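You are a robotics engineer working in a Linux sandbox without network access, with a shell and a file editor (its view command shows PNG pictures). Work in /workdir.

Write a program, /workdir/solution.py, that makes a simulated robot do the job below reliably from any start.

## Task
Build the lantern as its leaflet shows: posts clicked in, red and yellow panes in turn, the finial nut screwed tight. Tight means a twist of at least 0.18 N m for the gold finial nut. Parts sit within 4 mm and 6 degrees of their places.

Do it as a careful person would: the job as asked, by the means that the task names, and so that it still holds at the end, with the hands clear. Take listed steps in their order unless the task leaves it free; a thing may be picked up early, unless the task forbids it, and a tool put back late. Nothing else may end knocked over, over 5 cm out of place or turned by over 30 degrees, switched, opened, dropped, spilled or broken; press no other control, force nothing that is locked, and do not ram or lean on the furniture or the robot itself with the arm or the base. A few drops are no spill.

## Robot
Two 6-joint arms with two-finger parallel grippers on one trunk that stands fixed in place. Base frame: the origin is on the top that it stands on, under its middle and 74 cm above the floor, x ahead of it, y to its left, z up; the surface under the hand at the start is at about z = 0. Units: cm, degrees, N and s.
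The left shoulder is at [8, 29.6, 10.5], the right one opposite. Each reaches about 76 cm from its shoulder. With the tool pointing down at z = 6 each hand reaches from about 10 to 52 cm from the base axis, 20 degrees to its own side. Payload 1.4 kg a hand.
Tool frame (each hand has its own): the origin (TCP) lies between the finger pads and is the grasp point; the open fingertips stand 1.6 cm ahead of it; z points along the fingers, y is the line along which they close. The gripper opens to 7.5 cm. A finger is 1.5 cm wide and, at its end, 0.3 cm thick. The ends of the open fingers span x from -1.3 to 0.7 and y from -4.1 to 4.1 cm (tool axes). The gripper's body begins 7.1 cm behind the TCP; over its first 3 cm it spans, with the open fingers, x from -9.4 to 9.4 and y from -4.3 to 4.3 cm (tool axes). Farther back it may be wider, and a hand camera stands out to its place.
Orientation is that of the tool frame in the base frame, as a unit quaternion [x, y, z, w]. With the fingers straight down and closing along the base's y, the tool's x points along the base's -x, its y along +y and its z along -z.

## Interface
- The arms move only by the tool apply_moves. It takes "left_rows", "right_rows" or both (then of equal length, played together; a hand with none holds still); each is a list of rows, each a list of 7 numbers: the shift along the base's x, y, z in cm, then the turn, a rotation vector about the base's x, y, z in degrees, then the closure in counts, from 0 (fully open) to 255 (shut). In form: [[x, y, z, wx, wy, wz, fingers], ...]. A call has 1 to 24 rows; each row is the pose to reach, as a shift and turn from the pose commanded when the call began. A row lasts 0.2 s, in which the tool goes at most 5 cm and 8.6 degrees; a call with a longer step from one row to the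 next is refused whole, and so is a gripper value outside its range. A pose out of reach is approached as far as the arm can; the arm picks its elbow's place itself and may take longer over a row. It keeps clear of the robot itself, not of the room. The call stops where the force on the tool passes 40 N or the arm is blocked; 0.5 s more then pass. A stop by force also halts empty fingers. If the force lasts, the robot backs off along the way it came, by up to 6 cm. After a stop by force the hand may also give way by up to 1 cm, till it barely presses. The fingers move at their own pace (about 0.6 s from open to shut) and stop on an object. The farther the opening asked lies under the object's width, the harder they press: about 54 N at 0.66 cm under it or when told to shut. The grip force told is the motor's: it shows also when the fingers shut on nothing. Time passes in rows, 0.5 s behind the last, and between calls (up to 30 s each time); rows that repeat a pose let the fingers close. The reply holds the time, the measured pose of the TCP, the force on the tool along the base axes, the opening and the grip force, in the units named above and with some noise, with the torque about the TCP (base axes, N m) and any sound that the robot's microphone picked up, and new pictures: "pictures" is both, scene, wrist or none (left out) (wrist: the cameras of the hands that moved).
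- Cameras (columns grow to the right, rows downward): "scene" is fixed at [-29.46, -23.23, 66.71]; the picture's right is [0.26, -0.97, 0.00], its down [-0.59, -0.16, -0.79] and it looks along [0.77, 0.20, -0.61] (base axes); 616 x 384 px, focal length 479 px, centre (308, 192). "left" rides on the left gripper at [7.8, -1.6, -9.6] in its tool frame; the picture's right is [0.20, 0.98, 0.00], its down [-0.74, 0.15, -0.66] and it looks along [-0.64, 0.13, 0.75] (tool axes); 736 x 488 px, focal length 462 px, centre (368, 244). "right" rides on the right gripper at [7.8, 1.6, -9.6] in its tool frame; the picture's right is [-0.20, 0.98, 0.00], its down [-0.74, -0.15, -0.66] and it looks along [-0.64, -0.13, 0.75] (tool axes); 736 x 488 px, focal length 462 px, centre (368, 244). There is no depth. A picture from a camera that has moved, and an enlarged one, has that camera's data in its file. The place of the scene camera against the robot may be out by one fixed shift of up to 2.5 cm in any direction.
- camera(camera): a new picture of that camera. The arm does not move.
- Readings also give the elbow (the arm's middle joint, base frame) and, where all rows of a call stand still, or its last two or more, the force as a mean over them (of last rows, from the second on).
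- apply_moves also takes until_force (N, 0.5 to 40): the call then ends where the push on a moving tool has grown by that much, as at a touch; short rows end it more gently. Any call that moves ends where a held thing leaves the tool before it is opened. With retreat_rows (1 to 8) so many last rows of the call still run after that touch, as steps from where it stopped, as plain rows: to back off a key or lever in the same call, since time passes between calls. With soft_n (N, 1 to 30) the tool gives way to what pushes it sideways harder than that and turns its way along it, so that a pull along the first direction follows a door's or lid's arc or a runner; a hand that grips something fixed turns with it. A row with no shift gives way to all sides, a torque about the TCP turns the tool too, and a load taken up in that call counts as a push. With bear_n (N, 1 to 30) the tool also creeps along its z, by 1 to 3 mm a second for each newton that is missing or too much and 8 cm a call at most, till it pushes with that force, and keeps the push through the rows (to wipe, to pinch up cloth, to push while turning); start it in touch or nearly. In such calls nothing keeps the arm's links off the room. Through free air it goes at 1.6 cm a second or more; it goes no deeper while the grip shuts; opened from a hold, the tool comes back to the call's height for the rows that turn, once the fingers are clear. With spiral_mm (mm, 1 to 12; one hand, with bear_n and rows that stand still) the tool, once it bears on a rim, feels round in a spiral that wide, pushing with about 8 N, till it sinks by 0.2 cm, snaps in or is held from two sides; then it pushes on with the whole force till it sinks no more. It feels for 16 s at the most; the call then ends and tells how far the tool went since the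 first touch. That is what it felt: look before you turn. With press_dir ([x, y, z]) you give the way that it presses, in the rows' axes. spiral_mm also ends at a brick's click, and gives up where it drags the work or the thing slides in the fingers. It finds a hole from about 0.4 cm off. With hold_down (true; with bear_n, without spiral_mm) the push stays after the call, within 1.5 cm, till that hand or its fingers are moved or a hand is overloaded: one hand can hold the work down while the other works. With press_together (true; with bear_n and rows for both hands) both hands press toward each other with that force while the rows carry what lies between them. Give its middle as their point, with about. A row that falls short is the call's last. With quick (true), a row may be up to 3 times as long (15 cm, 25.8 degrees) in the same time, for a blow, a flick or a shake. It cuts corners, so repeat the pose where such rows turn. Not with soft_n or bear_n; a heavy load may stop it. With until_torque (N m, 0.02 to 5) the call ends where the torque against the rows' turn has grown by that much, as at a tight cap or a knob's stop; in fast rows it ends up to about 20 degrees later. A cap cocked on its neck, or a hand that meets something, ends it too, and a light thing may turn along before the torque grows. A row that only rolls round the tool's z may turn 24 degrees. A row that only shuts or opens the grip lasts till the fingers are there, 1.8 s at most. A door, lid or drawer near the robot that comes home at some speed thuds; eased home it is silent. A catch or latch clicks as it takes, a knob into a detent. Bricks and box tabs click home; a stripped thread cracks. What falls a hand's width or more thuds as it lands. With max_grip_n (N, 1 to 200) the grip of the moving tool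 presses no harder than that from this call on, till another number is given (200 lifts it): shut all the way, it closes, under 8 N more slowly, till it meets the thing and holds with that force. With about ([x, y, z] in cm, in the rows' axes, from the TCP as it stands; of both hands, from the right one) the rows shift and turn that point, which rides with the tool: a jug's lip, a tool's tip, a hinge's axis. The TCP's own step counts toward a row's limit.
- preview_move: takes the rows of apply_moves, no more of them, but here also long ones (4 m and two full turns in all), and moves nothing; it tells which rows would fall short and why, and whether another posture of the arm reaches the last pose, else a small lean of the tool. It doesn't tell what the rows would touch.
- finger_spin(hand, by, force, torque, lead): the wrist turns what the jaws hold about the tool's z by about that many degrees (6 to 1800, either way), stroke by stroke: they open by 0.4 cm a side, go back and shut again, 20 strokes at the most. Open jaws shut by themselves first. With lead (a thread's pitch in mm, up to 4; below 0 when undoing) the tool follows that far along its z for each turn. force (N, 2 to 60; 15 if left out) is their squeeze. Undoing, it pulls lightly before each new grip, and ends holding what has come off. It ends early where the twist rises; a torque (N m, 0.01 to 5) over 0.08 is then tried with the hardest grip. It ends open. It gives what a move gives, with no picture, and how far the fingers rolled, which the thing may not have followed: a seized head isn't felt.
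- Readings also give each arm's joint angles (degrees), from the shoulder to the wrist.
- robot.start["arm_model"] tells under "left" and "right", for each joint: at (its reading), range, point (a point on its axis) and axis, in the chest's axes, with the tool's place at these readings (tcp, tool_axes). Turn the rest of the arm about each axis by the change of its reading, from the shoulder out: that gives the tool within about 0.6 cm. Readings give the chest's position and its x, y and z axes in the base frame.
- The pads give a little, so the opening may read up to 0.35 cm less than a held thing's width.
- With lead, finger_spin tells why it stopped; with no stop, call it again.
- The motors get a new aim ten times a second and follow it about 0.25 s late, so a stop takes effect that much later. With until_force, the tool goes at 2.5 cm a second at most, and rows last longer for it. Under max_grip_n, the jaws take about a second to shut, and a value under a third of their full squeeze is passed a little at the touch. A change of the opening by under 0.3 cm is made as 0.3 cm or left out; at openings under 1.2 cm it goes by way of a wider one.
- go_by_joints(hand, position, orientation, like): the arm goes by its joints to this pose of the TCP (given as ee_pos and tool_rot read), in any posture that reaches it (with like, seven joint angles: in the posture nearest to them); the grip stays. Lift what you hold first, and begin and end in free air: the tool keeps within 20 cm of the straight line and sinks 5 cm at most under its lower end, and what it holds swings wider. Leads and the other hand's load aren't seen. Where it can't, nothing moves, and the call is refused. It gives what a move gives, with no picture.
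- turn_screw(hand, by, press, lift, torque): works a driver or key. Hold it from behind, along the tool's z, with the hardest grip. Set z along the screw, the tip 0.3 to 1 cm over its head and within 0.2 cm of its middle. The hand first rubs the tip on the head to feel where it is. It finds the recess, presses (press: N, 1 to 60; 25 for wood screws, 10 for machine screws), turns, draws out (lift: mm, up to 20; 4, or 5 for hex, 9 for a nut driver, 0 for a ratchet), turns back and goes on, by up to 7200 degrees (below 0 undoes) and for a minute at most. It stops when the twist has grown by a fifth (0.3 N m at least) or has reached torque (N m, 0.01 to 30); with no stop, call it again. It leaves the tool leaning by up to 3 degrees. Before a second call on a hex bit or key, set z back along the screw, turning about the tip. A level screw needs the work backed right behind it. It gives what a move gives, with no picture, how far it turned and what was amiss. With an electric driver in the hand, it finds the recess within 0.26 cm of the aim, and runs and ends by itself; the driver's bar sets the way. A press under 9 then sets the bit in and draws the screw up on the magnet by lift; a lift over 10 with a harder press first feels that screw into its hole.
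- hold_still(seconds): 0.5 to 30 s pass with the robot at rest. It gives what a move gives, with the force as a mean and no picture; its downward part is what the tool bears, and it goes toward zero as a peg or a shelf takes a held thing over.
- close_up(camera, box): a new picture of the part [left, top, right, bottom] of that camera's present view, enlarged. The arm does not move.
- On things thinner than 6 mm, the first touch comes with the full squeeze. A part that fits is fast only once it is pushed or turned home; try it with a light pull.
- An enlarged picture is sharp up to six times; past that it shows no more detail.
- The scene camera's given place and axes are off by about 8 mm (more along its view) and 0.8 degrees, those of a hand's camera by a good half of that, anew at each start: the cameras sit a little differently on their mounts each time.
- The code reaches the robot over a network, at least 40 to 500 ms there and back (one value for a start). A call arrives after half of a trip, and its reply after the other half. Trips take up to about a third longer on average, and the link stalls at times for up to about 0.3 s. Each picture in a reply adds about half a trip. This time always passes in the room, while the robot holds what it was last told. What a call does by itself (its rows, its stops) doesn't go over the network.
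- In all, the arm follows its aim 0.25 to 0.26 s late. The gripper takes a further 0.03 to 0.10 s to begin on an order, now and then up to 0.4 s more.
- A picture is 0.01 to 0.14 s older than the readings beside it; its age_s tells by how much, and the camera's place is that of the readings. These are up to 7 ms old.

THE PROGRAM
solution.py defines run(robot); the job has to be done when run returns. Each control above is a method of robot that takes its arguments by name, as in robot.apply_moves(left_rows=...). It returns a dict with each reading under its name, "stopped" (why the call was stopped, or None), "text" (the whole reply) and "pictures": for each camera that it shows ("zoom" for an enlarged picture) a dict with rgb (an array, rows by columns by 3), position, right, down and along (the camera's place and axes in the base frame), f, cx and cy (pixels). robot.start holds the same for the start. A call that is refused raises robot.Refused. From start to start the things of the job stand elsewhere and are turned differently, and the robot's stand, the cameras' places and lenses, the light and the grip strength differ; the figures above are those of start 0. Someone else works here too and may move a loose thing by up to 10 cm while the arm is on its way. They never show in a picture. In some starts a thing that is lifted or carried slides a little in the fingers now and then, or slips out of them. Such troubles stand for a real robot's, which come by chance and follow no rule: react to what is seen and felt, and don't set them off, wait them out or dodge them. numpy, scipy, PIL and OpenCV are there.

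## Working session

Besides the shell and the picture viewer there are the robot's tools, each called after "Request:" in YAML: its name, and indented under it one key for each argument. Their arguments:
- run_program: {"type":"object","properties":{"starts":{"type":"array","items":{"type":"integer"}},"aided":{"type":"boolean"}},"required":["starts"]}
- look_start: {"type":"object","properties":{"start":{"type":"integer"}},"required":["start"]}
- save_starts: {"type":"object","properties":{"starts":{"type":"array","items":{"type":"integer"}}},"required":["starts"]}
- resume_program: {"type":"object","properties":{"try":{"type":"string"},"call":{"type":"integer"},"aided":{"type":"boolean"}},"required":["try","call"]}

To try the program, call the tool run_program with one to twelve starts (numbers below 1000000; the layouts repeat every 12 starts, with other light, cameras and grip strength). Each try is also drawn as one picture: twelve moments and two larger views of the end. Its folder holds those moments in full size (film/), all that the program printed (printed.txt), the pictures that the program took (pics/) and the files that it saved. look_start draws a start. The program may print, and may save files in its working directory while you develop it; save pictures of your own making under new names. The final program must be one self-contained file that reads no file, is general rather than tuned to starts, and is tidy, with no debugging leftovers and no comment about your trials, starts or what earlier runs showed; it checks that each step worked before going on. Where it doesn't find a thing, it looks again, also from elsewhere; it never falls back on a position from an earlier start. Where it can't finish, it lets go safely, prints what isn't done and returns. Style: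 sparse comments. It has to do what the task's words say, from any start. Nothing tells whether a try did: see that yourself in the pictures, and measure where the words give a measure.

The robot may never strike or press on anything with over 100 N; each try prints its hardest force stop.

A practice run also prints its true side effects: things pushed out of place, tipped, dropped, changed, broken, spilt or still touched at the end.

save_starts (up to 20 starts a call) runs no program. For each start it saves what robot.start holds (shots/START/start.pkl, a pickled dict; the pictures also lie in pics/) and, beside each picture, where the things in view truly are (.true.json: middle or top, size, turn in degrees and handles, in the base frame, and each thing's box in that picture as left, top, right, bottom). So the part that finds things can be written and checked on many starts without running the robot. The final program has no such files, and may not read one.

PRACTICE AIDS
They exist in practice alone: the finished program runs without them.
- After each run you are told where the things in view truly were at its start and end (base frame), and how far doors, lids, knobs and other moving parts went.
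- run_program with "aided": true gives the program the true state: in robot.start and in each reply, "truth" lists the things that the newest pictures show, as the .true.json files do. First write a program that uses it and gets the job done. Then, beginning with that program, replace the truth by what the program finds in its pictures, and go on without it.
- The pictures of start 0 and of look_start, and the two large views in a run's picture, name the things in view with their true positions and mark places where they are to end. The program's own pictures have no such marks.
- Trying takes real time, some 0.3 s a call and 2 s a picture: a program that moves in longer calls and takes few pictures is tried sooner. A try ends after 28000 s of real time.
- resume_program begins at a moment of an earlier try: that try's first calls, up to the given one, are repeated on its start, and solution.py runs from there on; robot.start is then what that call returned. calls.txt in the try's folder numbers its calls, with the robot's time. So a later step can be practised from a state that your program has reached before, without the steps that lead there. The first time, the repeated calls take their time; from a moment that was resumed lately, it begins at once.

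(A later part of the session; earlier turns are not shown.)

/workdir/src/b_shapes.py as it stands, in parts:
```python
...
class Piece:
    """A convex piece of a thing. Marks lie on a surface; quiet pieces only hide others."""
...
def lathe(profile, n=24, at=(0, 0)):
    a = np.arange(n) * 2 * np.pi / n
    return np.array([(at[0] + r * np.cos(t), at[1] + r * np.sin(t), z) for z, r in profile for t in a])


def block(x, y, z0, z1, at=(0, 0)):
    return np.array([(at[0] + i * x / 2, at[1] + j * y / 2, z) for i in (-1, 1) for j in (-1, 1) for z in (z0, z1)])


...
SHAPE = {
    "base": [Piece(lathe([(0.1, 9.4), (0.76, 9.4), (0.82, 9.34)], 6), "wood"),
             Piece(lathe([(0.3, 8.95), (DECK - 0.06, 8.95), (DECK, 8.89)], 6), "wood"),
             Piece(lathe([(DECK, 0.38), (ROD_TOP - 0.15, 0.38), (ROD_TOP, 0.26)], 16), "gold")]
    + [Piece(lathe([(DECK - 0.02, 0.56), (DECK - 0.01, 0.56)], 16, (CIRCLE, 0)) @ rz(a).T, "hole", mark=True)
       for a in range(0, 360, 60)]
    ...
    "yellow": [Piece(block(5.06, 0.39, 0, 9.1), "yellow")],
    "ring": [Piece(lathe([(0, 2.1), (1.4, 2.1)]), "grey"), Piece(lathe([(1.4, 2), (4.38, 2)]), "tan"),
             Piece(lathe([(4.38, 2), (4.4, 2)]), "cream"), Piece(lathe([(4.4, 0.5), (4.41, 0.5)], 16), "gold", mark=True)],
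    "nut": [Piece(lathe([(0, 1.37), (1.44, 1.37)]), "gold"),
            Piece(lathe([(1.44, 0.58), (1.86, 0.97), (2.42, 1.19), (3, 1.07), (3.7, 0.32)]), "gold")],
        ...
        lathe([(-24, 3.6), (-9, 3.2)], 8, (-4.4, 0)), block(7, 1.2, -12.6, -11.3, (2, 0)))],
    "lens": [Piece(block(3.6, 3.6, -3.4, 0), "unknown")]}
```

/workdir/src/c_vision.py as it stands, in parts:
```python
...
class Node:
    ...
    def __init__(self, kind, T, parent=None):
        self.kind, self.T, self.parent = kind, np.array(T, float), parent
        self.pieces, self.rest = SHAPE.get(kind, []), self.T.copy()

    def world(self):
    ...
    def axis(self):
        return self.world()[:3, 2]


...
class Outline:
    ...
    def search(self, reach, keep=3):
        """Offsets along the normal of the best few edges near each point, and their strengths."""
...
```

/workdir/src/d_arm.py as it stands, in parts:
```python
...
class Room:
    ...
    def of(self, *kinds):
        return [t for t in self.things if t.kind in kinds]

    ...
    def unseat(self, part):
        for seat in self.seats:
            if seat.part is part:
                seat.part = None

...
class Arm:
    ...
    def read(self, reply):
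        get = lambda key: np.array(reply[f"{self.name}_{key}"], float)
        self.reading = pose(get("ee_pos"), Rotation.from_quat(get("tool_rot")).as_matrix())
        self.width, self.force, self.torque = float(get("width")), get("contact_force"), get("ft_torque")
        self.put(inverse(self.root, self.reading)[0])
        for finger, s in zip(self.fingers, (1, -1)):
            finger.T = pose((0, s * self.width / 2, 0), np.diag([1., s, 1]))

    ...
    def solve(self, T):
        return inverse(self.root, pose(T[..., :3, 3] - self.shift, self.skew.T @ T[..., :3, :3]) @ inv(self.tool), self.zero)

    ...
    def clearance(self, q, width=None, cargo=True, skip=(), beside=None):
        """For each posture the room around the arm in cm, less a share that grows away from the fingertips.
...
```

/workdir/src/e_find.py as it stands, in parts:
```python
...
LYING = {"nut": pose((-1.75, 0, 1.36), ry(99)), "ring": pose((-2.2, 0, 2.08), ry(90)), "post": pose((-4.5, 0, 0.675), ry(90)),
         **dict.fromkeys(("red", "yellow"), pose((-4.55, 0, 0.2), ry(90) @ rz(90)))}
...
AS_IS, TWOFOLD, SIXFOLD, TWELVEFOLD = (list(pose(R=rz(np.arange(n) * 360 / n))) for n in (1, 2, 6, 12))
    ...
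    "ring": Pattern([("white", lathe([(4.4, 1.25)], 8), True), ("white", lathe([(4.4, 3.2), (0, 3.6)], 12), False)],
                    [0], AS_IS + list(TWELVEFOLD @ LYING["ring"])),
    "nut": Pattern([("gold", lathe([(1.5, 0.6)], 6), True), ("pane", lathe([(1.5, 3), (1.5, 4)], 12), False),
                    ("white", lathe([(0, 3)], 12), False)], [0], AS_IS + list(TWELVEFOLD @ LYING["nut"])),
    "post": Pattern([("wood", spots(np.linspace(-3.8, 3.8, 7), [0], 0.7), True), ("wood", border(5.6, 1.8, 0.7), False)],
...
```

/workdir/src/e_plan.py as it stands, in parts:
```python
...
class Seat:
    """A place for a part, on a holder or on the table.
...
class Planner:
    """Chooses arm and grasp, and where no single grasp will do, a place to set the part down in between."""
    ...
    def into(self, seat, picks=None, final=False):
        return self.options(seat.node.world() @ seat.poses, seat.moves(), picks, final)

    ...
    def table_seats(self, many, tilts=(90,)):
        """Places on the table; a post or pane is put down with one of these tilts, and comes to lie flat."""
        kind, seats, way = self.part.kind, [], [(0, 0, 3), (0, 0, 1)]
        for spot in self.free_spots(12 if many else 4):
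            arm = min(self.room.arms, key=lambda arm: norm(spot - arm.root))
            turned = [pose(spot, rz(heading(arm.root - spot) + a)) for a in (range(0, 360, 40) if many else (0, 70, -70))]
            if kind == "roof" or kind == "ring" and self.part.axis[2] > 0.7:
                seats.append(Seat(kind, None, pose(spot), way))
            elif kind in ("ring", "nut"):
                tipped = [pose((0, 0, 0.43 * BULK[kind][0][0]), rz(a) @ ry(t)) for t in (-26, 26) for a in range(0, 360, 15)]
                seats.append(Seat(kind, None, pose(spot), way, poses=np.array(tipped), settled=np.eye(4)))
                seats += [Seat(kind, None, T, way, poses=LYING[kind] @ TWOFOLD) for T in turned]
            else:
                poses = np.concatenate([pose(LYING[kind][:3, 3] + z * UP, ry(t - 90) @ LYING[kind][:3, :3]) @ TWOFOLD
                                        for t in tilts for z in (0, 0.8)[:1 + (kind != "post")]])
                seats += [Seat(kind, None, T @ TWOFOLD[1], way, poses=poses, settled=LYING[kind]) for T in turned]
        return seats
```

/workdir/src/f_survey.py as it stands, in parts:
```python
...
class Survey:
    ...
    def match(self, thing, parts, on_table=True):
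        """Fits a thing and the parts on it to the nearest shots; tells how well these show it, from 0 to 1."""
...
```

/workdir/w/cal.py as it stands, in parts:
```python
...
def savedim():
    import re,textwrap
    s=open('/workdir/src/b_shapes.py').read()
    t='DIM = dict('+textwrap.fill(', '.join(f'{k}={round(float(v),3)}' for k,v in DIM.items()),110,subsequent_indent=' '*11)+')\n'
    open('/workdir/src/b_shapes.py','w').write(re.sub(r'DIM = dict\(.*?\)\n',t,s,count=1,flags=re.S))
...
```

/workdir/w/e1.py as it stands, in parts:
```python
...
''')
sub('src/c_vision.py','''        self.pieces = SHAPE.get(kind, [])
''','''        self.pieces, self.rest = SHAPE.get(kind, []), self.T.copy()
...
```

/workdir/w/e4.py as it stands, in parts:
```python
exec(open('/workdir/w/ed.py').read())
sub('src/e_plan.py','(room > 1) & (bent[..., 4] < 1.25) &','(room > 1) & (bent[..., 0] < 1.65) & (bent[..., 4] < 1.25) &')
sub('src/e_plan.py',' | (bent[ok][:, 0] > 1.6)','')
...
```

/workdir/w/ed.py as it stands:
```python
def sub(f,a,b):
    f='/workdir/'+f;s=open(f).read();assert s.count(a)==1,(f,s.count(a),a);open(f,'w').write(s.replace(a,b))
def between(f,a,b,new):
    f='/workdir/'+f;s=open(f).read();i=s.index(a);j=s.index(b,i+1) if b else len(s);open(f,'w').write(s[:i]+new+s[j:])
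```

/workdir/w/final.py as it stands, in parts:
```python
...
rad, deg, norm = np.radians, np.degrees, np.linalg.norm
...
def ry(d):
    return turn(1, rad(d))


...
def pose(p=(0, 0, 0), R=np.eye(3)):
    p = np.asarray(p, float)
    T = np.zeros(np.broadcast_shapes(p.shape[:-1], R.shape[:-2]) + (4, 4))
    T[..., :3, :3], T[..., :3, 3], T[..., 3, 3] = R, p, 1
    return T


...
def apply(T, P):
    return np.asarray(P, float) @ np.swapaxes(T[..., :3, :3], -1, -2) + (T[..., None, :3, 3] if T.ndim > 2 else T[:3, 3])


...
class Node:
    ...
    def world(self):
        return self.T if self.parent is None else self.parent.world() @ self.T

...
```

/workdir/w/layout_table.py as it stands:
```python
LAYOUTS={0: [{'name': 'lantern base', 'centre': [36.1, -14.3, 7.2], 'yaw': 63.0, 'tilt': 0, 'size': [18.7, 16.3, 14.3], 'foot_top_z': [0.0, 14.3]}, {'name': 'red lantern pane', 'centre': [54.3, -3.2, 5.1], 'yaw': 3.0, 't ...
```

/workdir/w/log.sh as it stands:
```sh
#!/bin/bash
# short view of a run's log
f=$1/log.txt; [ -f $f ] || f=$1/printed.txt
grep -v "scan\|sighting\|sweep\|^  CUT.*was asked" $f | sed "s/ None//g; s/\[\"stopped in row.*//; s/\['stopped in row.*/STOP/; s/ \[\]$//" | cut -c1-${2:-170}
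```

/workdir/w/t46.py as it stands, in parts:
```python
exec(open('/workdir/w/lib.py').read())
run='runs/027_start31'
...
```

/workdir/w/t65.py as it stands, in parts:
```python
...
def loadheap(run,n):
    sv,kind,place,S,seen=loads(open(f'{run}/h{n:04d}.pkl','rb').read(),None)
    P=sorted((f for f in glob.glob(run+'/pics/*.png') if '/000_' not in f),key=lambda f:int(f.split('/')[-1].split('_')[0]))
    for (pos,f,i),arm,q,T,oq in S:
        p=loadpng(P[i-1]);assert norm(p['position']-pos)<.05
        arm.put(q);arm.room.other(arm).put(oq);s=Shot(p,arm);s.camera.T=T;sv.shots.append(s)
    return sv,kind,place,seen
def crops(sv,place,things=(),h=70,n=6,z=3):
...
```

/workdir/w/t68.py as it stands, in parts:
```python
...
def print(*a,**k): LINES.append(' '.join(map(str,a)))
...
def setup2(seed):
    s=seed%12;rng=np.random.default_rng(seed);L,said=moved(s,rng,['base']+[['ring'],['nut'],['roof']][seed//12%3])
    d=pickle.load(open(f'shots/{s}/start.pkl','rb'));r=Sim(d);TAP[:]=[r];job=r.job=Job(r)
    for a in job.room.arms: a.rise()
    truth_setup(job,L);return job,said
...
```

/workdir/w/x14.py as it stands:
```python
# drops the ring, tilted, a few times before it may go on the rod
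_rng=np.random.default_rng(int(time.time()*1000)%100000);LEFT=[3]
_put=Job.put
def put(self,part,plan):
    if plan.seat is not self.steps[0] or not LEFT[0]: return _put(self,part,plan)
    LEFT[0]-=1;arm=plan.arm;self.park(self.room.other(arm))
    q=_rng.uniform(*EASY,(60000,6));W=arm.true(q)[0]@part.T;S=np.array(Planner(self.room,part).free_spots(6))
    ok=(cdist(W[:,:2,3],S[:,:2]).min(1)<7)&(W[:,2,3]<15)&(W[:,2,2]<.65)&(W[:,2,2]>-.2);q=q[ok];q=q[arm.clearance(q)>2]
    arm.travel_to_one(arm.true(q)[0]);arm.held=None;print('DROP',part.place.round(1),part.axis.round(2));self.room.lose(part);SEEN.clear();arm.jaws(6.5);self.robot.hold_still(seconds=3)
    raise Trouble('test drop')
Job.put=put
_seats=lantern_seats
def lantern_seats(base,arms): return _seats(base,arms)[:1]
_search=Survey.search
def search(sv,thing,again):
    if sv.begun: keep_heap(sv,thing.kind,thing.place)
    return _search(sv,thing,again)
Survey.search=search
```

Request:
run_program:
  starts: [4,7,9,12]
  aided: true

```text
start 4: the program ran to its end; ended at 4099 s after 1582 calls; force stops 0; side effects: none; picture: runs/038_start4/film.png
truly, at the start (base frame, cm): lantern base middle [23.4, -10.6, 7.2], turned 94.0 degrees; red lantern pane middle [29.9, -33.0, 5.1], turned -89.0 degrees; yellow lantern pane middle [30.0, -41.6, 5.1], turned -89.0 degrees; red lantern pane middle [37.5, -41.5, 5.1], turned -89.0 degrees; yellow lantern pane middle [37.4, -32.9, 5.1], turned -89.0 degrees; red lantern pane middle [44.9, -32.8, 5.1], turned -89.0 degrees; yellow lantern pane middle [45.0, -41.4, 5.1], turned -89.0 degrees; ring light middle [49.8, 14.5, 2.2], turned -154.0 degrees; lantern roof middle [47.8, -15.4, 1.9], turned -100.0 degrees; lantern post middle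 [26.4, 20.6, 5.3], turned -91.0 degrees; lantern post middle [26.3, 13.6, 5.3], turned -91.0 degrees; lantern post middle [33.4, 20.4, 5.3], turned -91.0 degrees; lantern post middle [33.3, 13.4, 5.3], turned -91.0 degrees; lantern post middle [40.4, 20.3, 5.3], turned -91.0 degrees; lantern post middle [40.3, 13.3, 5.3], turned -91.0 degrees; gold finial nut middle [44.3, 2.8, 1.3], turned 176.0 degrees
truly, at the end (base frame, cm): lantern base middle [23.4, -10.6, 7.2], turned 94.0 degrees; red lantern pane middle [29.9, -33.0, 5.1], turned -89.0 degrees; yellow lantern pane middle [30.0, -41.6, 5.1], turned -89.0 degrees; red lantern pane middle [37.5, -41.5, 5.1], turned -89.0 degrees; yellow lantern pane middle [37.4, -32.9, 5.1], turned -89.0 degrees; red lantern pane middle [44.9, -32.8, 5.1], turned -89.0 degrees; yellow lantern pane middle [45.0, -41.4, 5.1], turned -89.0 degrees; ring light middle [16.2, 8.0, 1.9], turned -15.0 degrees; lantern roof middle [47.8, -15.4, 1.9], turned -100.0 degrees; gold finial nut middle [44.3, 2.8, 1.3], turned 176.0 degrees; fork carton middle [31.0, 29.4, 2.8], turned -90.0 degrees; short gold divider middle [31.0, 33.4, 1.8], turned 0.0 degrees; long gold divider middle [38.5, 36.9, 1.8], turned 0.0 degrees; divider holder middle [38.5, 32.7, 0.7], turned -90.0 degrees; pane holder middle [37.4, -37.2, 1.0], turned -89.0 degrees; short gold divider middle [46.0, 29.9, 1.8], turned 0.0 degrees
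Setback: the ring is not seen where it was [58]
Setback: test drop [92]
Setback: no way to grasp the ring and bring it in [252]
Setback: the ring is not seen where it was [331]
Setback: no way to grasp the ring and bring it in [491]
Setback: no way to grasp the ring and bring it in [652]
Setback: no way to grasp the ring and bring it in [808]
Setback: no way to grasp the ring and bring it in [964]
Setback: no way to grasp the ring and bring it in [1123]
Setback: no way to grasp the ring and bring it in [1272]
Setback: no way to grasp the ring and bring it in [1430]
Setback: no way to grasp the ring and bring it in [1582]
Giving up: too many setbacks [1582]
Not done: ring [1582]
cpu 412 MB 261 [1582]

start 7: the program ran to its end; ended at 4565 s after 1946 calls; force stops 0; side effects: none; picture: runs/038_start7/film.png
truly, at the start (base frame, cm): lantern base middle [32.0, -11.0, 7.2], turned -90.0 degrees; red lantern pane middle [36.1, -26.1, 5.1], turned -102.0 degrees; yellow lantern pane middle [34.3, -34.5, 5.1], turned -102.0 degrees; red lantern pane middle [41.7, -36.1, 5.1], turned -102.0 degrees; yellow lantern pane middle [43.5, -27.7, 5.1], turned -102.0 degrees; red lantern pane middle [50.8, -29.3, 5.1], turned -102.0 degrees; yellow lantern pane middle [49.0, -37.7, 5.1], turned -102.0 degrees; ring light middle [16.7, -4.5, 2.2], turned 152.0 degrees; lantern roof middle [50.7, -10.6, 1.9], turned -90.0 degrees; lantern post middle [29.2, 22.1, 5.3], turned -108.0 degrees; lantern post middle [27.0, 15.5, 5.3], turned -108.0 degrees; lantern post middle [35.8, 19.9, 5.3], turned -108.0 degrees; lantern post middle [33.6, 13.3, 5.3], turned -108.0 degrees; lantern post middle [42.5, 17.7, 5.3], turned -108.0 degrees; lantern post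 middle [40.2, 11.1, 5.3], turned -108.0 degrees; gold finial nut middle [54.6, 17.9, 1.3], turned -147.0 degrees
truly, at the end (base frame, cm): lantern base middle [32.0, -11.0, 7.2], turned -90.0 degrees; red lantern pane middle [36.1, -26.1, 5.1], turned -102.0 degrees; yellow lantern pane middle [34.3, -34.5, 5.1], turned -102.0 degrees; red lantern pane middle [41.7, -36.1, 5.1], turned -102.0 degrees; yellow lantern pane middle [43.5, -27.7, 5.1], turned -102.0 degrees; red lantern pane middle [50.8, -29.3, 5.1], turned -102.0 degrees; yellow lantern pane middle [49.0, -37.7, 5.1], turned -102.0 degrees; ring light middle [13.8, -7.7, 2.2], turned 85.0 degrees; lantern roof middle [50.7, -10.6, 1.9], turned -90.0 degrees; lantern post middle [29.2, 22.1, 5.3], turned -108.0 degrees; lantern post middle [27.0, 15.5, 5.3], turned -108.0 degrees; lantern post middle [35.8, 19.9, 5.3], turned -108.0 degrees; lantern post middle [33.6, 13.3, 5.3], turned -108.0 degrees; lantern post middle [42.5, 17.7, 5.3], turned -108.0 degrees; lantern post middle [40.2, 11.1, 5.3], turned -108.0 degrees; gold finial nut middle [54.6, 17.9, 1.3], turned -147.0 degrees
Setback: test drop [63]
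Setback: no way to grasp the ring and bring it in [217]
Setback: no way to grasp the ring and bring it in [368]
Setback: no way to grasp the ring and bring it in [535]
Setback: no way to grasp the ring and bring it in [699]
Setback: no way to grasp the ring and bring it in [853]
Setback: no way to grasp the ring and bring it in [1005]
Setback: no way to grasp the ring and bring it in [1159]
Setback: no way to grasp the ring and bring it in [1312]
Setback: no way to grasp the ring and bring it in [1474]
Setback: no way to grasp the ring and bring it in [1636]
Setback: no way to grasp the ring and bring it in [1792]
Giving up: too many setbacks [1946]
Not done: ring [1946]
cpu 510 MB 263 [1946]

start 9: the program ran to its end; ended at 4607 s after 1939 calls; force stops 0; side effects: none; picture: runs/038_start9/film.png
truly, at the start (base frame, cm): lantern base middle [20.9, -9.4, 7.2], turned -140.0 degrees; red lantern pane middle [23.7, -27.6, 5.1], turned -95.0 degrees; yellow lantern pane middle [23.0, -36.2, 5.1], turned -95.0 degrees; red lantern pane middle [30.5, -36.8, 5.1], turned -95.0 degrees; yellow lantern pane middle [31.2, -28.2, 5.1], turned -95.0 degrees; red lantern pane middle [38.6, -28.8, 5.1], turned -95.0 degrees; yellow lantern pane middle [37.9, -37.4, 5.1], turned -95.0 degrees; ring light middle [14.3, 9.7, 2.2], turned -109.0 degrees; lantern roof middle [46.7, -11.1, 1.9], turned -95.0 degrees; lantern post middle [28.2, 25.3, 5.3], turned -104.0 degrees; lantern post middle [26.5, 18.5, 5.3], turned -104.0 degrees; lantern post middle [35.0, 23.6, 5.3], turned -104.0 degrees; lantern post middle [33.3, 16.8, 5.3], turned -104.0 degrees; lantern post middle [41.8, 22.0, 5.3], turned -104.0 degrees; lantern post middle [40.1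, 15.2, 5.3], turned -104.0 degrees; gold finial nut middle [51.4, 4.1, 1.3], turned -100.0 degrees
truly, at the end (base frame, cm): lantern base middle [20.9, -9.4, 7.2], turned -140.0 degrees; red lantern pane middle [23.7, -27.6, 5.1], turned -95.0 degrees; yellow lantern pane middle [23.0, -36.2, 5.1], turned -95.0 degrees; red lantern pane middle [30.5, -36.8, 5.1], turned -95.0 degrees; yellow lantern pane middle [31.2, -28.2, 5.1], turned -95.0 degrees; red lantern pane middle [38.6, -28.8, 5.1], turned -95.0 degrees; yellow lantern pane middle [37.9, -37.4, 5.1], turned -95.0 degrees; ring light middle [21.7, 1.2, 2.2], turned -4.0 degrees; lantern roof middle [46.7, -11.1, 1.9], turned -95.0 degrees; lantern post middle [28.2, 25.3, 5.3], turned -104.0 degrees; lantern post middle [26.5, 18.5, 5.3], turned -104.0 degrees; lantern post middle [35.0, 23.6, 5.3], turned -104.0 degrees; lantern post middle [33.3, 16.8, 5.3], turned -104.0 degrees; lantern post middle [41.8, 22.0, 5.3], turned -104.0 degrees; lantern post middle [40.1, 15.2, 5.3], turned -104.0 degrees; gold finial nut middle [51.4, 4.1, 1.3], turned -100.0 degrees
Setback: test drop [62]
Setback: no way to grasp the ring and bring it in [232]
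Setback: no way to grasp the ring and bring it in [389]
Setback: no way to grasp the ring and bring it in [545]
Setback: no way to grasp the ring and bring it in [704]
Setback: no way to grasp the ring and bring it in [856]
Setback: no way to grasp the ring and bring it in [1008]
Setback: no way to grasp the ring and bring it in [1162]
Setback: no way to grasp the ring and bring it in [1316]
Setback: no way to grasp the ring and bring it in [1470]
Setback: no way to grasp the ring and bring it in [1627]
Setback: no way to grasp the ring and bring it in [1785]
Giving up: too many setbacks [1939]
Not done: ring [1939]
cpu 464 MB 258 [1939]

start 12: the program ran to its end; ended at 4480 s after 1687 calls; force stops 0; side effects: none; picture: runs/038_start12/film.png
truly, at the start (base frame, cm): lantern base middle [36.1, -14.3, 7.2], turned 63.0 degrees; red lantern pane middle [54.3, -3.2, 5.1], turned 3.0 degrees; yellow lantern pane middle [62.9, -2.8, 5.1], turned 3.0 degrees; red lantern pane middle [62.5, 4.7, 5.1], turned 3.0 degrees; yellow lantern pane middle [53.9, 4.2, 5.1], turned 3.0 degrees; red lantern pane middle [53.6, 11.7, 5.1], turned 3.0 degrees; yellow lantern pane middle [62.2, 12.2, 5.1], turned 3.0 degrees; lantern roof middle [35.4, 17.9, 1.9], turned 0.0 degrees; lantern post middle [10.4, -12.5, 5.3], turned 1.0 degrees; lantern post middle [17.4, -12.4, 5.3], turned 1.0 degrees; lantern post middle [10.3, -5.5, 5.3], turned 1.0 degrees; lantern post middle [17.3, -5.4, 5.3], turned 1.0 degrees; lantern post middle [10.2, 1.5, 5.3], turned 1.0 degrees; lantern post middle [17.2, 1.6, 5.3], turned 1.0 degrees; gold finial nut middle [33.0, 5.2, 1.3], turned -111.0 degrees; lantern leaflet middle [36.0, 37.1, 13.3], turned 0.0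 degrees
truly, at the end (base frame, cm): lantern base middle [36.1, -14.3, 7.2], turned 63.0 degrees; red lantern pane middle [54.3, -3.2, 5.1], turned 3.0 degrees; yellow lantern pane middle [62.9, -2.8, 5.1], turned 3.0 degrees; red lantern pane middle [62.5, 4.7, 5.1], turned 3.0 degrees; yellow lantern pane middle [53.9, 4.2, 5.1], turned 3.0 degrees; red lantern pane middle [53.6, 11.7, 5.1], turned 3.0 degrees; yellow lantern pane middle [62.2, 12.2, 5.1], turned 3.0 degrees; ring light middle [17.7, 9.1, 1.9], turned -106.0 degrees; lantern roof middle [35.4, 17.9, 1.9], turned 0.0 degrees; lantern post middle [10.4, -12.5, 5.3], turned 1.0 degrees; lantern post middle [17.4, -12.4, 5.3], turned 1.0 degrees; lantern post middle [10.3, -5.5, 5.3], turned 1.0 degrees; lantern post middle [17.3, -5.4, 5.3], turned 1.0 degrees; lantern post middle [10.2, 1.5, 5.3], turned 1.0 degrees; lantern post middle [17.2, 1.6, 5.3], turned 1.0 degrees; gold finial nut middle [33.0, 5.2, 1.3], turned -111.0 degrees
Setback: test drop [66]
Setback: no clear way for the left arm [208]
Setback: no way to grasp the ring and bring it in [367]
Setback: no way to grasp the ring and bring it in [526]
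Setback: the ring is not seen where it was [651]
Setback: no way to grasp the ring and bring it in [807]
Setback: the ring is not seen where it was [941]
Setback: no clear way for the right arm [1067]
Setback: no clear way for the right arm [1068]
Setback: no way to grasp the ring and bring it in [1219]
Setback: no way to grasp the ring and bring it in [1374]
Setback: no way to grasp the ring and bring it in [1532]
Giving up: too many setbacks [1687]
Not done: ring [1687]
cpu 424 MB 259 [1687]
```

```bash
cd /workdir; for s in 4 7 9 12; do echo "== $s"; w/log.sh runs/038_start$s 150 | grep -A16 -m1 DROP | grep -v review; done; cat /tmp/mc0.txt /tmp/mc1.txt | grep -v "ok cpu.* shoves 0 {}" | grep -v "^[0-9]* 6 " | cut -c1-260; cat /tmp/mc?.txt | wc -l
```

```text
== 4
DROP [16.9  8.5 13.9] [0.66 0.59 0.46]
Setback: test drop
  seat ring [ 23.43 -10.96   2.56] 0.0562477881609514
  heap ring [ 7.9   8.46 -0.65] [0.64 0.61 0.6 ]
NOTFOUND ring [16.9  8.5 13.9] tilt 62 head 42 ([7.3, 8.3, 1.9], 31.0, 90)
  seat ring [ 23.43 -10.96   2.56] 0.07571661838462015
  heap ring [48.68 28.07 -2.65] [0.36 0.27 0.23]
  heap ring [47.64 27.09 -2.15] [0.3  0.24 0.22]
  heap ring [39.9  31.79 -1.65] [0.24 0.21 0.17]
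  heap ring [48.98 29.25 -3.17] [0.27 0.26 0.25]
  heap ring [40.54 28.07 -2.65] [0.23 0.22 0.18]
NOTFOUND ring [16.9  8.5 13.9] tilt 62 head 42 ([7.3, 8.3, 1.9], 31.0, 90)
== 7
DROP [16.4 -0.8  7.2] [-0.61 -0.58  0.54]
Setback: test drop
  seat ring [ 31.72 -10.58   2.58] 0.0788804877176343
  heap ring [13.28 -7.38 -0.24] [0.45 0.17 0.17]
NOTFOUND ring [16.4 -0.8  7.2] tilt 57 head -136 ([13.8, -7.7, 2.2], 85.0, 180)
  seat ring [ 31.72 -10.58   2.58] 0.06938506616392792
  heap ring [ 15.97 -26.19   7.33] [0.1  0.09 0.08]
NOTFOUND ring [16.4 -0.8  7.2] tilt 57 head -136 ([13.8, -7.7, 2.2], 85.0, 180)
  seat ring [ 31.72 -10.58   2.58] 0.08015666047496772
  heap ring [38.42 32.55 -1.65] [0.21 0.15 0.14]
NOTFOUND ring [16.4 -0.8  7.2] tilt 57 head -136 ([13.8, -7.7, 2.2], 85.0, 180)
  seat ring [ 31.72 -10.58   2.58] 0.09058283515314752
== 9
DROP [19.  13.  12.2] [ 0.5  -0.75  0.44]
Setback: test drop
  seat ring [21.76 -8.83  2.59] 0.06359713879536817
  heap ring [22.27  2.62 -0.25] [0.55 0.29 0.26]
NOTFOUND ring [19.  13.  12.2] tilt 64 head -56 ([21.7, 1.2, 2.2], -4.0, 180)
  heap nut [52.15  6.71 -0.75] [0.88 0.84 0.31]
FOUND nut [52.6  7.8  1.1] tilt 102 head -98 ([51.4, 4.1, 1.3], -100.0, 101)
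  seat ring [21.76 -8.83  2.59] 0.06977788291153728
  heap ring [34.35 35.38 -3.15] [0.29 0.21 0.18]
  heap ring [21.16 36.12 -0.15] [0.32 0.28 0.25]
  heap ring [46.1  35.68 -3.65] [0.25 0.22 0.22]
NOTFOUND ring [19.  13.  12.2] tilt 64 head -56 ([21.7, 1.2, 2.2], -4.0, 180)
== 12
DROP [23.2 15.5  4.3] [ 0.2  -0.82  0.54]
Setback: test drop
  seat ring [ 36.69 -14.5    2.57] 0.08687580487008097
  heap ring [17.45 20.23 -1.17] [0.62 0.61 0.6 ]
  heap ring [38.38 30.39 -3.78] [0.15 0.15 0.08]
  heap ring [37.12 29.36 -3.65] [0.25 0.1  0.07]
  heap ring [16.95 30.39 -4.11] [0.22 0.19 0.15]
  heap ring [30.96 30.57 -4.15] [0.28 0.15 0.11]
NOTFOUND ring [23.2 15.5  4.3] tilt 57 head -76 ([17.3, 20.4, 1.9], -92.0, 90)
  seat ring [ 36.69 -14.5    2.57] 0.0701140038123066
  heap ring [50.78 27.83 -2.15] [0.18 0.15 0.14]
  heap ring [20.39 29.32 -3.65] [0.24 0.24 0.2 ]
14 2 [('base', [20.1, -13.2]), ('nut', [-1.7, 11.8])] ok cpu 120 detours 3 shoves 2 {}
38 2 [('base', [14.0, -7.3]), ('ring', [12.6, 5.9])] FAIL too many setbacks yellow cpu 87 detours 0 shoves 0 {'Setback: no clear way for the right arm': 1, 'Setback: no way to grasp the yellow and bring it in': 12}
48 0 [('base', [30.7, -21.9]), ('nut', [24.3, 3.7])] ok cpu 47 detours 5 shoves 0 {'Setback: no clear way for the left arm': 1}
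50 2 [('base', [20.9, 0.3]), ('nut', [-2.2, 9.7])] FAIL too many setbacks nut cpu 427 detours 0 shoves 1 {'Setback: no way to grasp the nut and bring it in': 12}
56 8 [('base', [19.9, -14.2]), ('nut', [55.7, 11.7])] ok cpu 88 detours 2 shoves 1 {}
70 10 [('base', [16.6, -3.9]), ('roof', [51.9, -4.0])] FAIL too many setbacks yellow cpu 77 detours 1 shoves 0 {'Setback: no way to grasp the yellow and bring it in': 12}
11 11 [('base', [31.9, -10.1]), ('ring', [-1.8, 10.0])] ok cpu 72 detours 4 shoves 0 {'Setback: no clear way for the left arm': 1}
15 3 [('base', [23.8, -16.5]), ('nut', [56.7, 16.1])] ok cpu 88 detours 5 shoves 1 {}
47 11 [('base', [35.5, -15.8]), ('ring', [5.2, 7.2])] ok cpu 78 detours 5 shoves 2 {}
72
```

```bash
cd /workdir; cat w/log.sh; for s in 4 7 9 12; do grep -A12 -m1 DROP runs/038_start$s/log.txt | grep scan | head -3; ls runs/038_start$s/h*.pkl | head -4 | xargs -n1 basename | tr '\n' ' '; echo; done; cat > w/t71.py <<'EOF'
__name__='x';exec(open('w/t65.py').read())
import sys
ims=[]
for s,c in ((4,(7.9,8.4,2)),(7,(13.3,-7.4,2)),(9,(22.3,2.6,2)),(12,(17.4,20.2,2))):
    run=f'runs/038_start{s}';log=open(run+'/log.txt').read();N=[int(f[-8:-4]) for f in sorted(glob.glob(run+'/h*.pkl'))];n=[n for n in N if n>{4:92,7:63,9:62,12:66}[s]][1]
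    sv,kind,place,seen=loadheap(run,n);print(s,n,kind,len(sv.shots));crops(sv,np.array(c),h=55,n=6,z=2);im=np.array(Image.open('/tmp/m.png'));ims.append(np.hstack([im[:220],im[220:] if len(im)>220 else 0*im]))
Image.fromarray(np.vstack(ims)).save('/tmp/m.png')
EOF
python3 w/t71.py
```

```text
#!/bin/bash
# short view of a run's log
f=$1/log.txt; [ -f $f ] || f=$1/printed.txt
grep -v "scan\|sighting\|sweep\|^  CUT.*was asked" $f | sed "s/ None//g; s/\[\"stopped in row.*//; s/\['stopped in row.*/STOP/; s/ \[\]$//" | cut -c1-${2:-170}
  scan ring [-7.   0.5  0. ] [0.12 0.11 0.09]
  scan ring [8.5 9.  0. ] [0.53 0.52 0.28]
  scan ring [ 53.5 -55.5   0. ] [0.11 0.11 0.09]
h0117.pkl h0127.pkl h0146.pkl h0156.pkl 
  scan ring [13.  -7.5  0. ] [0.32 0.13 0.12]
  scan ring [ 25.5 -48.5   0. ] [0.16 0.14 0.08]
  scan ring [ 44. -49.   0.] [0.11 0.08 0.05]
h0085.pkl h0095.pkl h0115.pkl h0125.pkl 
  scan ring [22.   2.5  0. ] [0.32 0.27 0.23]
  scan ring [35. 35.  0.] [0.13 0.1  0.09]
  scan ring [ 57.  -17.5   0. ] [0.18 0.14 0.13]
h0084.pkl h0094.pkl h0105.pkl h0126.pkl 
  scan ring [17.5 20.   0. ] [0.5  0.49 0.24]
  scan ring [22. 28.  0.] [0.12 0.12 0.08]
  scan ring [50.  27.5  0. ] [0.22 0.11 0.1 ]
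h0088.pkl h0098.pkl h0119.pkl h0129.pkl 
4 127 ring 12
7 95 ring 12
9 94 nut 12
12 98 ring 12
```

View /tmp/m.png

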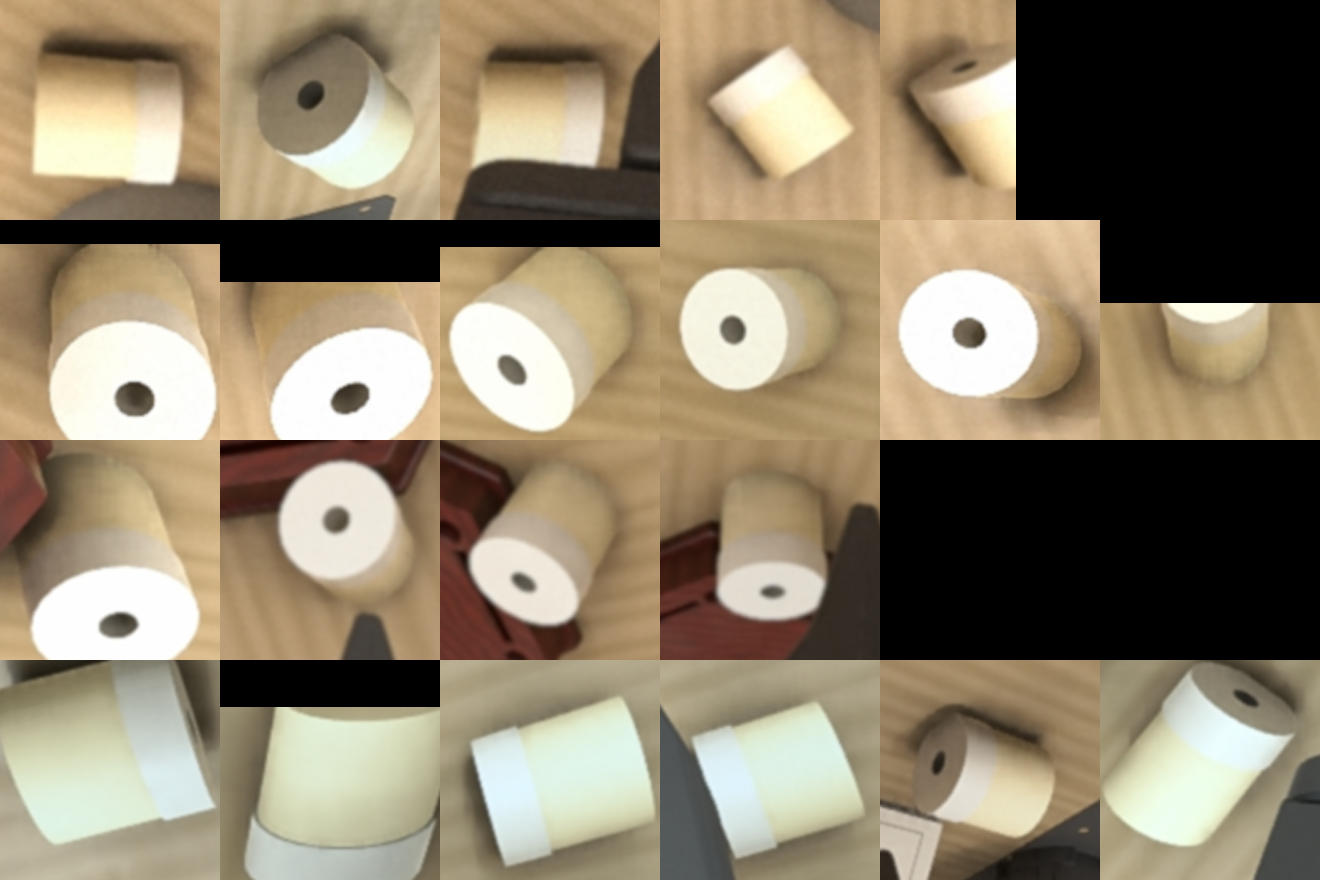

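```bash
cd /workdir; grep -n "SHAPE\|\.pieces" src/*.py w/aid.py w/dev.py | cut -c1-150; cat > /tmp/e5.py <<'EOF'
import sys;sys.path.insert(0,'/workdir/w')
from ed import *
B='src/b_shapes.py';V='src/c_vision.py';F='src/e_find.py';P='src/e_plan.py'
between(B,'    "ring": [Piece(','    "nut": [Piece(','')
sub(B,'''    "lens": [Piece(block(3.6, 3.6, -3.4, 0), "unknown")]}
''','''    "lens": [Piece(block(3.6, 3.6, -3.4, 0), "unknown")]}


def ring_shape(*materials):
    """The ring light's sole, foot, shade and top, and the two mouths of its bore."""
    profiles = [(0, 0.02, 2.1), (0.02, 1.4, 2.1), (1.4, 4.38, 2), (4.38, 4.4, 2)]
    return ([Piece(lathe([(z0, r), (z1, r)]), material) for (z0, z1, r), material in zip(profiles, materials)]
            + [Piece(lathe([(z, 0.5), (z + 0.01, 0.5)], 16), tint, mark=True) for z, tint in ((-0.01, "hand"), (4.4, "gold"))])


# Its faces are bright only where they look up, so it has a shape for lying, for standing and for standing upside down.
RING = {0: ring_shape("tan", "white", "cream", "tan"), 1: ring_shape("grey", "grey", "tan", "cream"),
        -1: ring_shape("white", "grey", "tan", "tan")}
''')
sub(V,'''        self.pieces, self.rest = SHAPE.get(kind, []), self.T.copy()
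''','''        self.rest = self.T.copy()

    @property
    def pieces(self):
        return RING[round(self.axis[2])] if self.kind == "ring" else SHAPE.get(self.kind, [])
''')
sub(F,'''[0], AS_IS + list(TWELVEFOLD @ LYING["ring"])),''','''[0], [*AS_IS, pose((0, 0, 4.4), ry(180)), *TWELVEFOLD @ LYING["ring"]]),''')
sub(F,'''[0], AS_IS + list(TWELVEFOLD @ LYING["nut"])),''','''[0], [*AS_IS, *TWELVEFOLD @ LYING["nut"]]),''')
sub(P,'''                seats += [Seat(kind, None, T, way, poses=LYING[kind] @ TWOFOLD) for T in turned]
''','''                rims = [np.eye(4)] + [pose((0, 0, 1.05), ry(30))] * (kind == "ring")
                poses = np.concatenate([T @ LYING[kind] @ TWOFOLD for T in rims])
                seats += [Seat(kind, None, T, way, poses=poses, settled=LYING[kind]) for T in turned]
''')
EOF
python3 /tmp/e5.py; cat > w/t72.py <<'EOF'
__name__='x';exec(open('w/t65.py').read())
_p=print
def print(*a,**k):
    if a[0] in('  scan','  heap') and a[3][0]<.45: return
    _p(*a,**k)
for run,n in (('038_start4',127),('038_start7',95),('038_start9',105),('038_start12',98),('036_start7',111),('038_start4',0)):
    run='runs/'+run
    if not n: n=int(sorted(glob.glob(run+'/h*.pkl'))[0][-8:-4]);continue
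    sv,kind,place,seen=loadheap(run,n);sv.close_in=lambda p:0;ring=[t for t in sv.room.lost if t.kind=='ring'][0];t0=time.time()
    print('==',run,seen.get('ring'));ok=sv.search(ring,0);print('->',ok,apply(ring.T,[0,0,2.2]),ring.axis,round(time.time()-t0))
    c=apply(ring.T,[0,0,2.2]);T=ring.T
    for name,R in (('same',np.eye(3)),('flip',ry(180))):
        ring.T=T@pose((0,0,2.2),R)@pose((0,0,-2.2));print('   ',name,round(sv.match(ring,[]),2))
EOF
python3 w/t72.py
```

```text
src/b_shapes.py:47:SHAPE = {
src/c_vision.py:15:        self.pieces, self.rest = SHAPE.get(kind, []), self.T.copy()
src/c_vision.py:87:        for piece in thing.pieces:
src/c_vision.py:114:            for piece in thing.pieces:
w/aid.py:81:            for k,v in SHAPE.items():
w/aid.py:87:        def persistent_load(s,p): return {'c':lambda k:globals()[k],'r':lambda k:robot,'s':lambda k:SHAPE[k],'h':lambda k:HOLDS[k[0]][k[1]Traceback (most recent call last):
  File "/workdir/w/t72.py", line 9, in <module>
    sv,kind,place,seen=loadheap(run,n);sv.close_in=lambda p:0;ring=[t for t in sv.room.lost if t.kind=='ring'][0];t0=time.time()
                       ~~~~~~~~^^^^^^^
  File "<string>", line 4, in loadheap
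  File "<string>", line 88, in loads
  File "<string>", line 87, in persistent_load
  File "<string>", line 87, in <lambda>
KeyError: 'ring'
```

```bash
cd /workdir; sed -i "s/'s':lambda k:SHAPE\[k\]/'s':lambda k:SHAPE.get(k)/" w/aid.py; python3 - <<'EOF'
import sys;sys.path.insert(0,'/workdir/w')
from ed import *
B='src/b_shapes.py'
between(B,'def ring_shape(',None,'''def discs(*rows):
    return [Piece(lathe([(z0, r), (z1, r)], 24 if r > 1 else 16), material, mark=r < 1) for z0, z1, r, material in rows]


# The ring's faces are bright only where they look up, so it has a shape for standing, lying and standing upside down.
RING = {1: discs((0, 1.4, 2.1, "grey"), (1.4, 4.38, 2, "tan"), (4.38, 4.4, 2, "cream"), (4.4, 4.41, 0.5, "gold")),
        0: discs((0, 0.02, 2.1, "tan"), (0.02, 1.4, 2.1, "white"), (1.4, 4.38, 2, "cream"), (4.38, 4.4, 2, "tan")),
        -1: discs((-0.01, 0, 0.5, "hand"), (0, 0.02, 2.1, "white"), (0.02, 1.4, 2.1, "grey"), (1.4, 4.4, 2, "tan"))}
''')
EOF
python3 w/t72.py
```

```text
== runs/038_start4 ([7.3, 8.3, 1.9], 31.0, 90)
  scan ring [8.  8.5 0. ] [0.81 0.81 0.71]
-> True [7.68 8.47 2.1 ] [-0.51  0.86  0.  ] 2
    same 0.83
    flip 0.58
== runs/038_start7 ([13.8, -7.7, 2.2], 85.0, 180)
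  scan ring [13.  -7.5  0. ] [0.92 0.31 0.31]
-> True [13.31 -7.43  2.23] [-0.  0. -1.] 1
    same 0.94
    flip 0.35
== runs/038_start9 ([21.7, 1.2, 2.2], -4.0, 180)
  scan ring [22.   2.5  0. ] [0.9  0.43 0.26]
-> True [22.04  2.43  2.2 ] [-0.  0. -1.] 1
    same 0.91
    flip 0.43
== runs/038_start12 ([17.3, 20.4, 1.9], -92.0, 90)
  scan ring [17.5 20.   0. ] [0.88 0.88 0.87]
-> True [17.57 20.64  2.08] [-1.    0.03  0.  ] 1
    same 0.9
    flip 0.56
== runs/036_start7 ([32.0, -12.6, 4.5], 155.0, 90)
-> False [57.21 -0.56  2.2 ] [ 0. -0.  1.] 6
    same 0.14
    flip 0.16
```

```bash
cd /workdir; cat > w/t73.py <<'EOF'
__name__='x';exec(open('w/t65.py').read())
sv,kind,place,seen=loadheap('runs/036_start7',111);sv.close_in=lambda p:0;ring=[t for t in sv.room.lost if t.kind=='ring'][0];print(ring.place,place)
ring.T=pose(place)
print(sv.search(ring,0),ring.place,ring.axis)
EOF
python3 w/t73.py
```

```text
[57.21 -0.56  0.  ] [32.58 -9.15  2.59]
  scan ring [ -7. -37.   0.] [0.25 0.23 0.22]
  scan ring [59.5 44.5  0. ] [0.27 0.21 0.15]
  scan ring [-5.5 -6.   0. ] [0.24 0.22 0.22]
  scan ring [  1. -47.   0.] [0.23 0.19 0.18]
  scan ring [  3. -44.   0.] [0.22 0.22 0.2 ]
  heap ring [ 31.08 -11.85   1.36] [0.86 0.66 0.56]
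True [ 32.43 -10.11   4.73] [-0.4  -0.92 -0.  ]
```

```bash
cd /workdir; cat > w/t74.py <<'EOF'
import glob,re,os,numpy as np
exec(open('w/layout_table.py').read())
seen=set()
for d in sorted(glob.glob('runs/0[23]*_start*')):
    s=int(d.split('start')[1]);f=d+'/log.txt' if os.path.exists(d+'/log.txt') else d+'/printed.txt'
    if s in seen or not os.path.exists(f): continue
    t=open(f).read();m=re.search(r'^RING  \[ *(\S+) +(\S+)',t,re.M)
    if not m: continue
    seen.add(s);b=[x for x in LAYOUTS[s%12] if x['name']=='lantern base'][0]['centre'][:2];p=np.array(m.groups(),float);out=[]
    if np.hypot(*(p-b))>2.5: out.append(('base',b,p.tolist()))
    for m in re.finditer(r'Setback: the (\w+ ?\w*) is not seen where it was[\s\S]{0,1500}?FOUND \1 \[([^\]]*)\]',t):
        n={'ring':'ring light','nut':'gold finial nut','roof':'lantern roof','base':'lantern base'}.get(m.group(1));o=[x['centre'][:2] for x in LAYOUTS[s%12] if x['name']==n]
        out.append((m.group(1),o,m.group(2)));break
    n=len(re.findall('is not seen where',t))
    if out or n: print(d[5:],n,out)
print(len(seen))
EOF
python3 w/t74.py | cut -c1-200
```

```text
023_start26 4 []
031_start120 1 []
033_start136 1 []
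033_start139 0 [('base', [32.0, -11.0], [29.9, -2.9])]
035_start206 8 [('base', [20.2, -7.9], [19.9, 1.2])]
035_start210 1 []
035_start214 1 []
036_start0 1 []
036_start25 2 [('post', [], '41.1 21.9  0.7')]
036_start31 8 [('base', [32.0, -11.0], [31.1, -1.0])]
036_start4 2 []
036_start7 1 []
036_start9 0 [('base', [20.9, -9.4], [24.6, -0.2])]
037_start216 0 [('base', [36.1, -14.3], [30.6, -21.8])]
037_start225 1 [('ring', [[14.3, 9.7]], '8.4 7.2 0. ')]
038_start12 2 [('ring', [[19.6, 14.4]], '22.3 11.7  2.1')]
46
```

```bash
cd /workdir; cat > w/t75.py <<'EOF'
import sys
sys.argv[0]='x';exec(open('w/t68.py').read())
for seed in (38,70):
    job,said=setup2(seed);room=job.room;_p(seed,said)
    for s in job.steps[:7]:
        p=[p for p in room.of(s.kind) if p not in [x.part for x in job.steps]][0];room.unseat(p);p.parent=job.base;p.T=s.node.T.copy();s.part=p
    for s in job.steps[7:13]:
        p=room.of(s.kind)[0];pl=Planner(room,p)
        for whim in (0,1):
            room.whim=whim;end=pl.into(s,final=True);_p(s.kind,s.node.place.round(1),whim,[(a.name[0],int(np.isfinite(x).sum()),round(x.max(),1)) for (a,h),(x,_) in end.items() if h.use=='final'],end=' ')
        _p()
        if not any(np.isfinite(x).any() for x,_ in end.values()):
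            h=pl.holds[0];T=(s.node.world()@s.poses)[None]@h.poses[:,None];T=T.reshape(-1,4,4)
            for a in room.arms:
                q,r=a.solve(T);ok=(r>1)&(np.abs(q[:,0])<1.65)&(np.abs(q[:,4])<1.25);_p('    ',a.name,'reach',(r>1).sum(),ok.sum(),'min|q5|',deg(np.abs(q[r>1,4]).min(initial=9)).round(),'min|q1|',deg(np.abs(q[r>1,0]).min(initial=9)).round(),'gap',a.clearance(q[ok],2.4,False,[p],[]).max().round(2) if ok.any() else 0)
                fx,room.fixed=room.fixed,[];_p('       no trunk',a.clearance(q[ok],2.4,False,[p],[]).max().round(2) if ok.any() else 0);room.fixed=fx
EOF
python3 w/t75.py
```

```text
38 [('base', [14.0, -7.3]), ('ring', [12.6, 5.9])]
red [  9.2 -11.4   1.1] 0 [('l', 0, -inf), ('r', 12, 4.9)] red [  9.2 -11.4   1.1] 1 [('l', 0, -inf), ('r', 18, 4.9)] 
red [19.9 -9.4  1.1] 0 [('l', 107, 6.3), ('r', 52, 6.4)] red [19.9 -9.4  1.1] 1 [('l', 111, 6.3), ('r', 57, 6.4)] 
red [12.8 -1.2  1.1] 0 [('l', 40, 3.6), ('r', 13, 3.2)] red [12.8 -1.2  1.1] 1 [('l', 49, 3.6), ('r', 17, 3.2)] 
yellow [ 15.1 -13.5   1.1] 0 [('l', 0, -inf), ('r', 26, 4.1)] yellow [ 15.1 -13.5   1.1] 1 [('l', 0, -inf), ('r', 33, 4.1)] 
yellow [ 8.1 -5.2  1.1] 0 [('l', 0, -inf), ('r', 0, -inf)] yellow [ 8.1 -5.2  1.1] 1 [('l', 0, -inf), ('r', 0, -inf)] 
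     left reach 151 151 min|q5| 0.0 min|q1| 72.0 gap -0.14
       no trunk 1.88
     right reach 175 137 min|q5| 0.0 min|q1| 81.0 gap -0.71
       no trunk 1.81
yellow [18.7 -3.3  1.1] 0 [('l', 111, 6.4), ('r', 129, 6.2)] yellow [18.7 -3.3  1.1] 1 [('l', 117, 6.4), ('r', 137, 6.2)] 
70 [('base', [16.6, -3.9]), ('roof', [51.9, -4.0])]
red [12.2 -8.4  1.1] 0 [('l', 0, -inf), ('r', 98, 5.8)] red [12.2 -8.4  1.1] 1 [('l', 0, -inf), ('r', 117, 5.8)] 
red [14.9  2.1  1.1] 0 [('l', 57, 4.1), ('r', 15, 2.8)] red [14.9  2.1  1.1] 1 [('l', 63, 4.1), ('r', 18, 2.8)] 
red [22.6 -5.5  1.1] 0 [('l', 111, 6.3), ('r', 75, 6.4)] red [22.6 -5.5  1.1] 1 [('l', 116, 6.3), ('r', 79, 6.4)] 
yellow [ 18.3 -10.    1.1] 0 [('l', 0, -inf), ('r', 54, 6.3)] yellow [ 18.3 -10.    1.1] 1 [('l', 0, -inf), ('r', 60, 6.3)] 
yellow [10.5 -2.4  1.1] 0 [('l', 0, -inf), ('r', 0, -inf)] yellow [10.5 -2.4  1.1] 1 [('l', 0, -inf), ('r', 0, -inf)] 
     left reach 159 159 min|q5| 0.0 min|q1| 66.0 gap 1.13
       no trunk 1.88
     right reach 168 168 min|q5| 0.0 min|q1| 79.0 gap 0.72
       no trunk 1.88
yellow [21.   0.5  1.1] 0 [('l', 95, 6.4), ('r', 128, 5.7)] yellow [21.   0.5  1.1] 1 [('l', 99, 6.4), ('r', 135, 5.7)] 
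```

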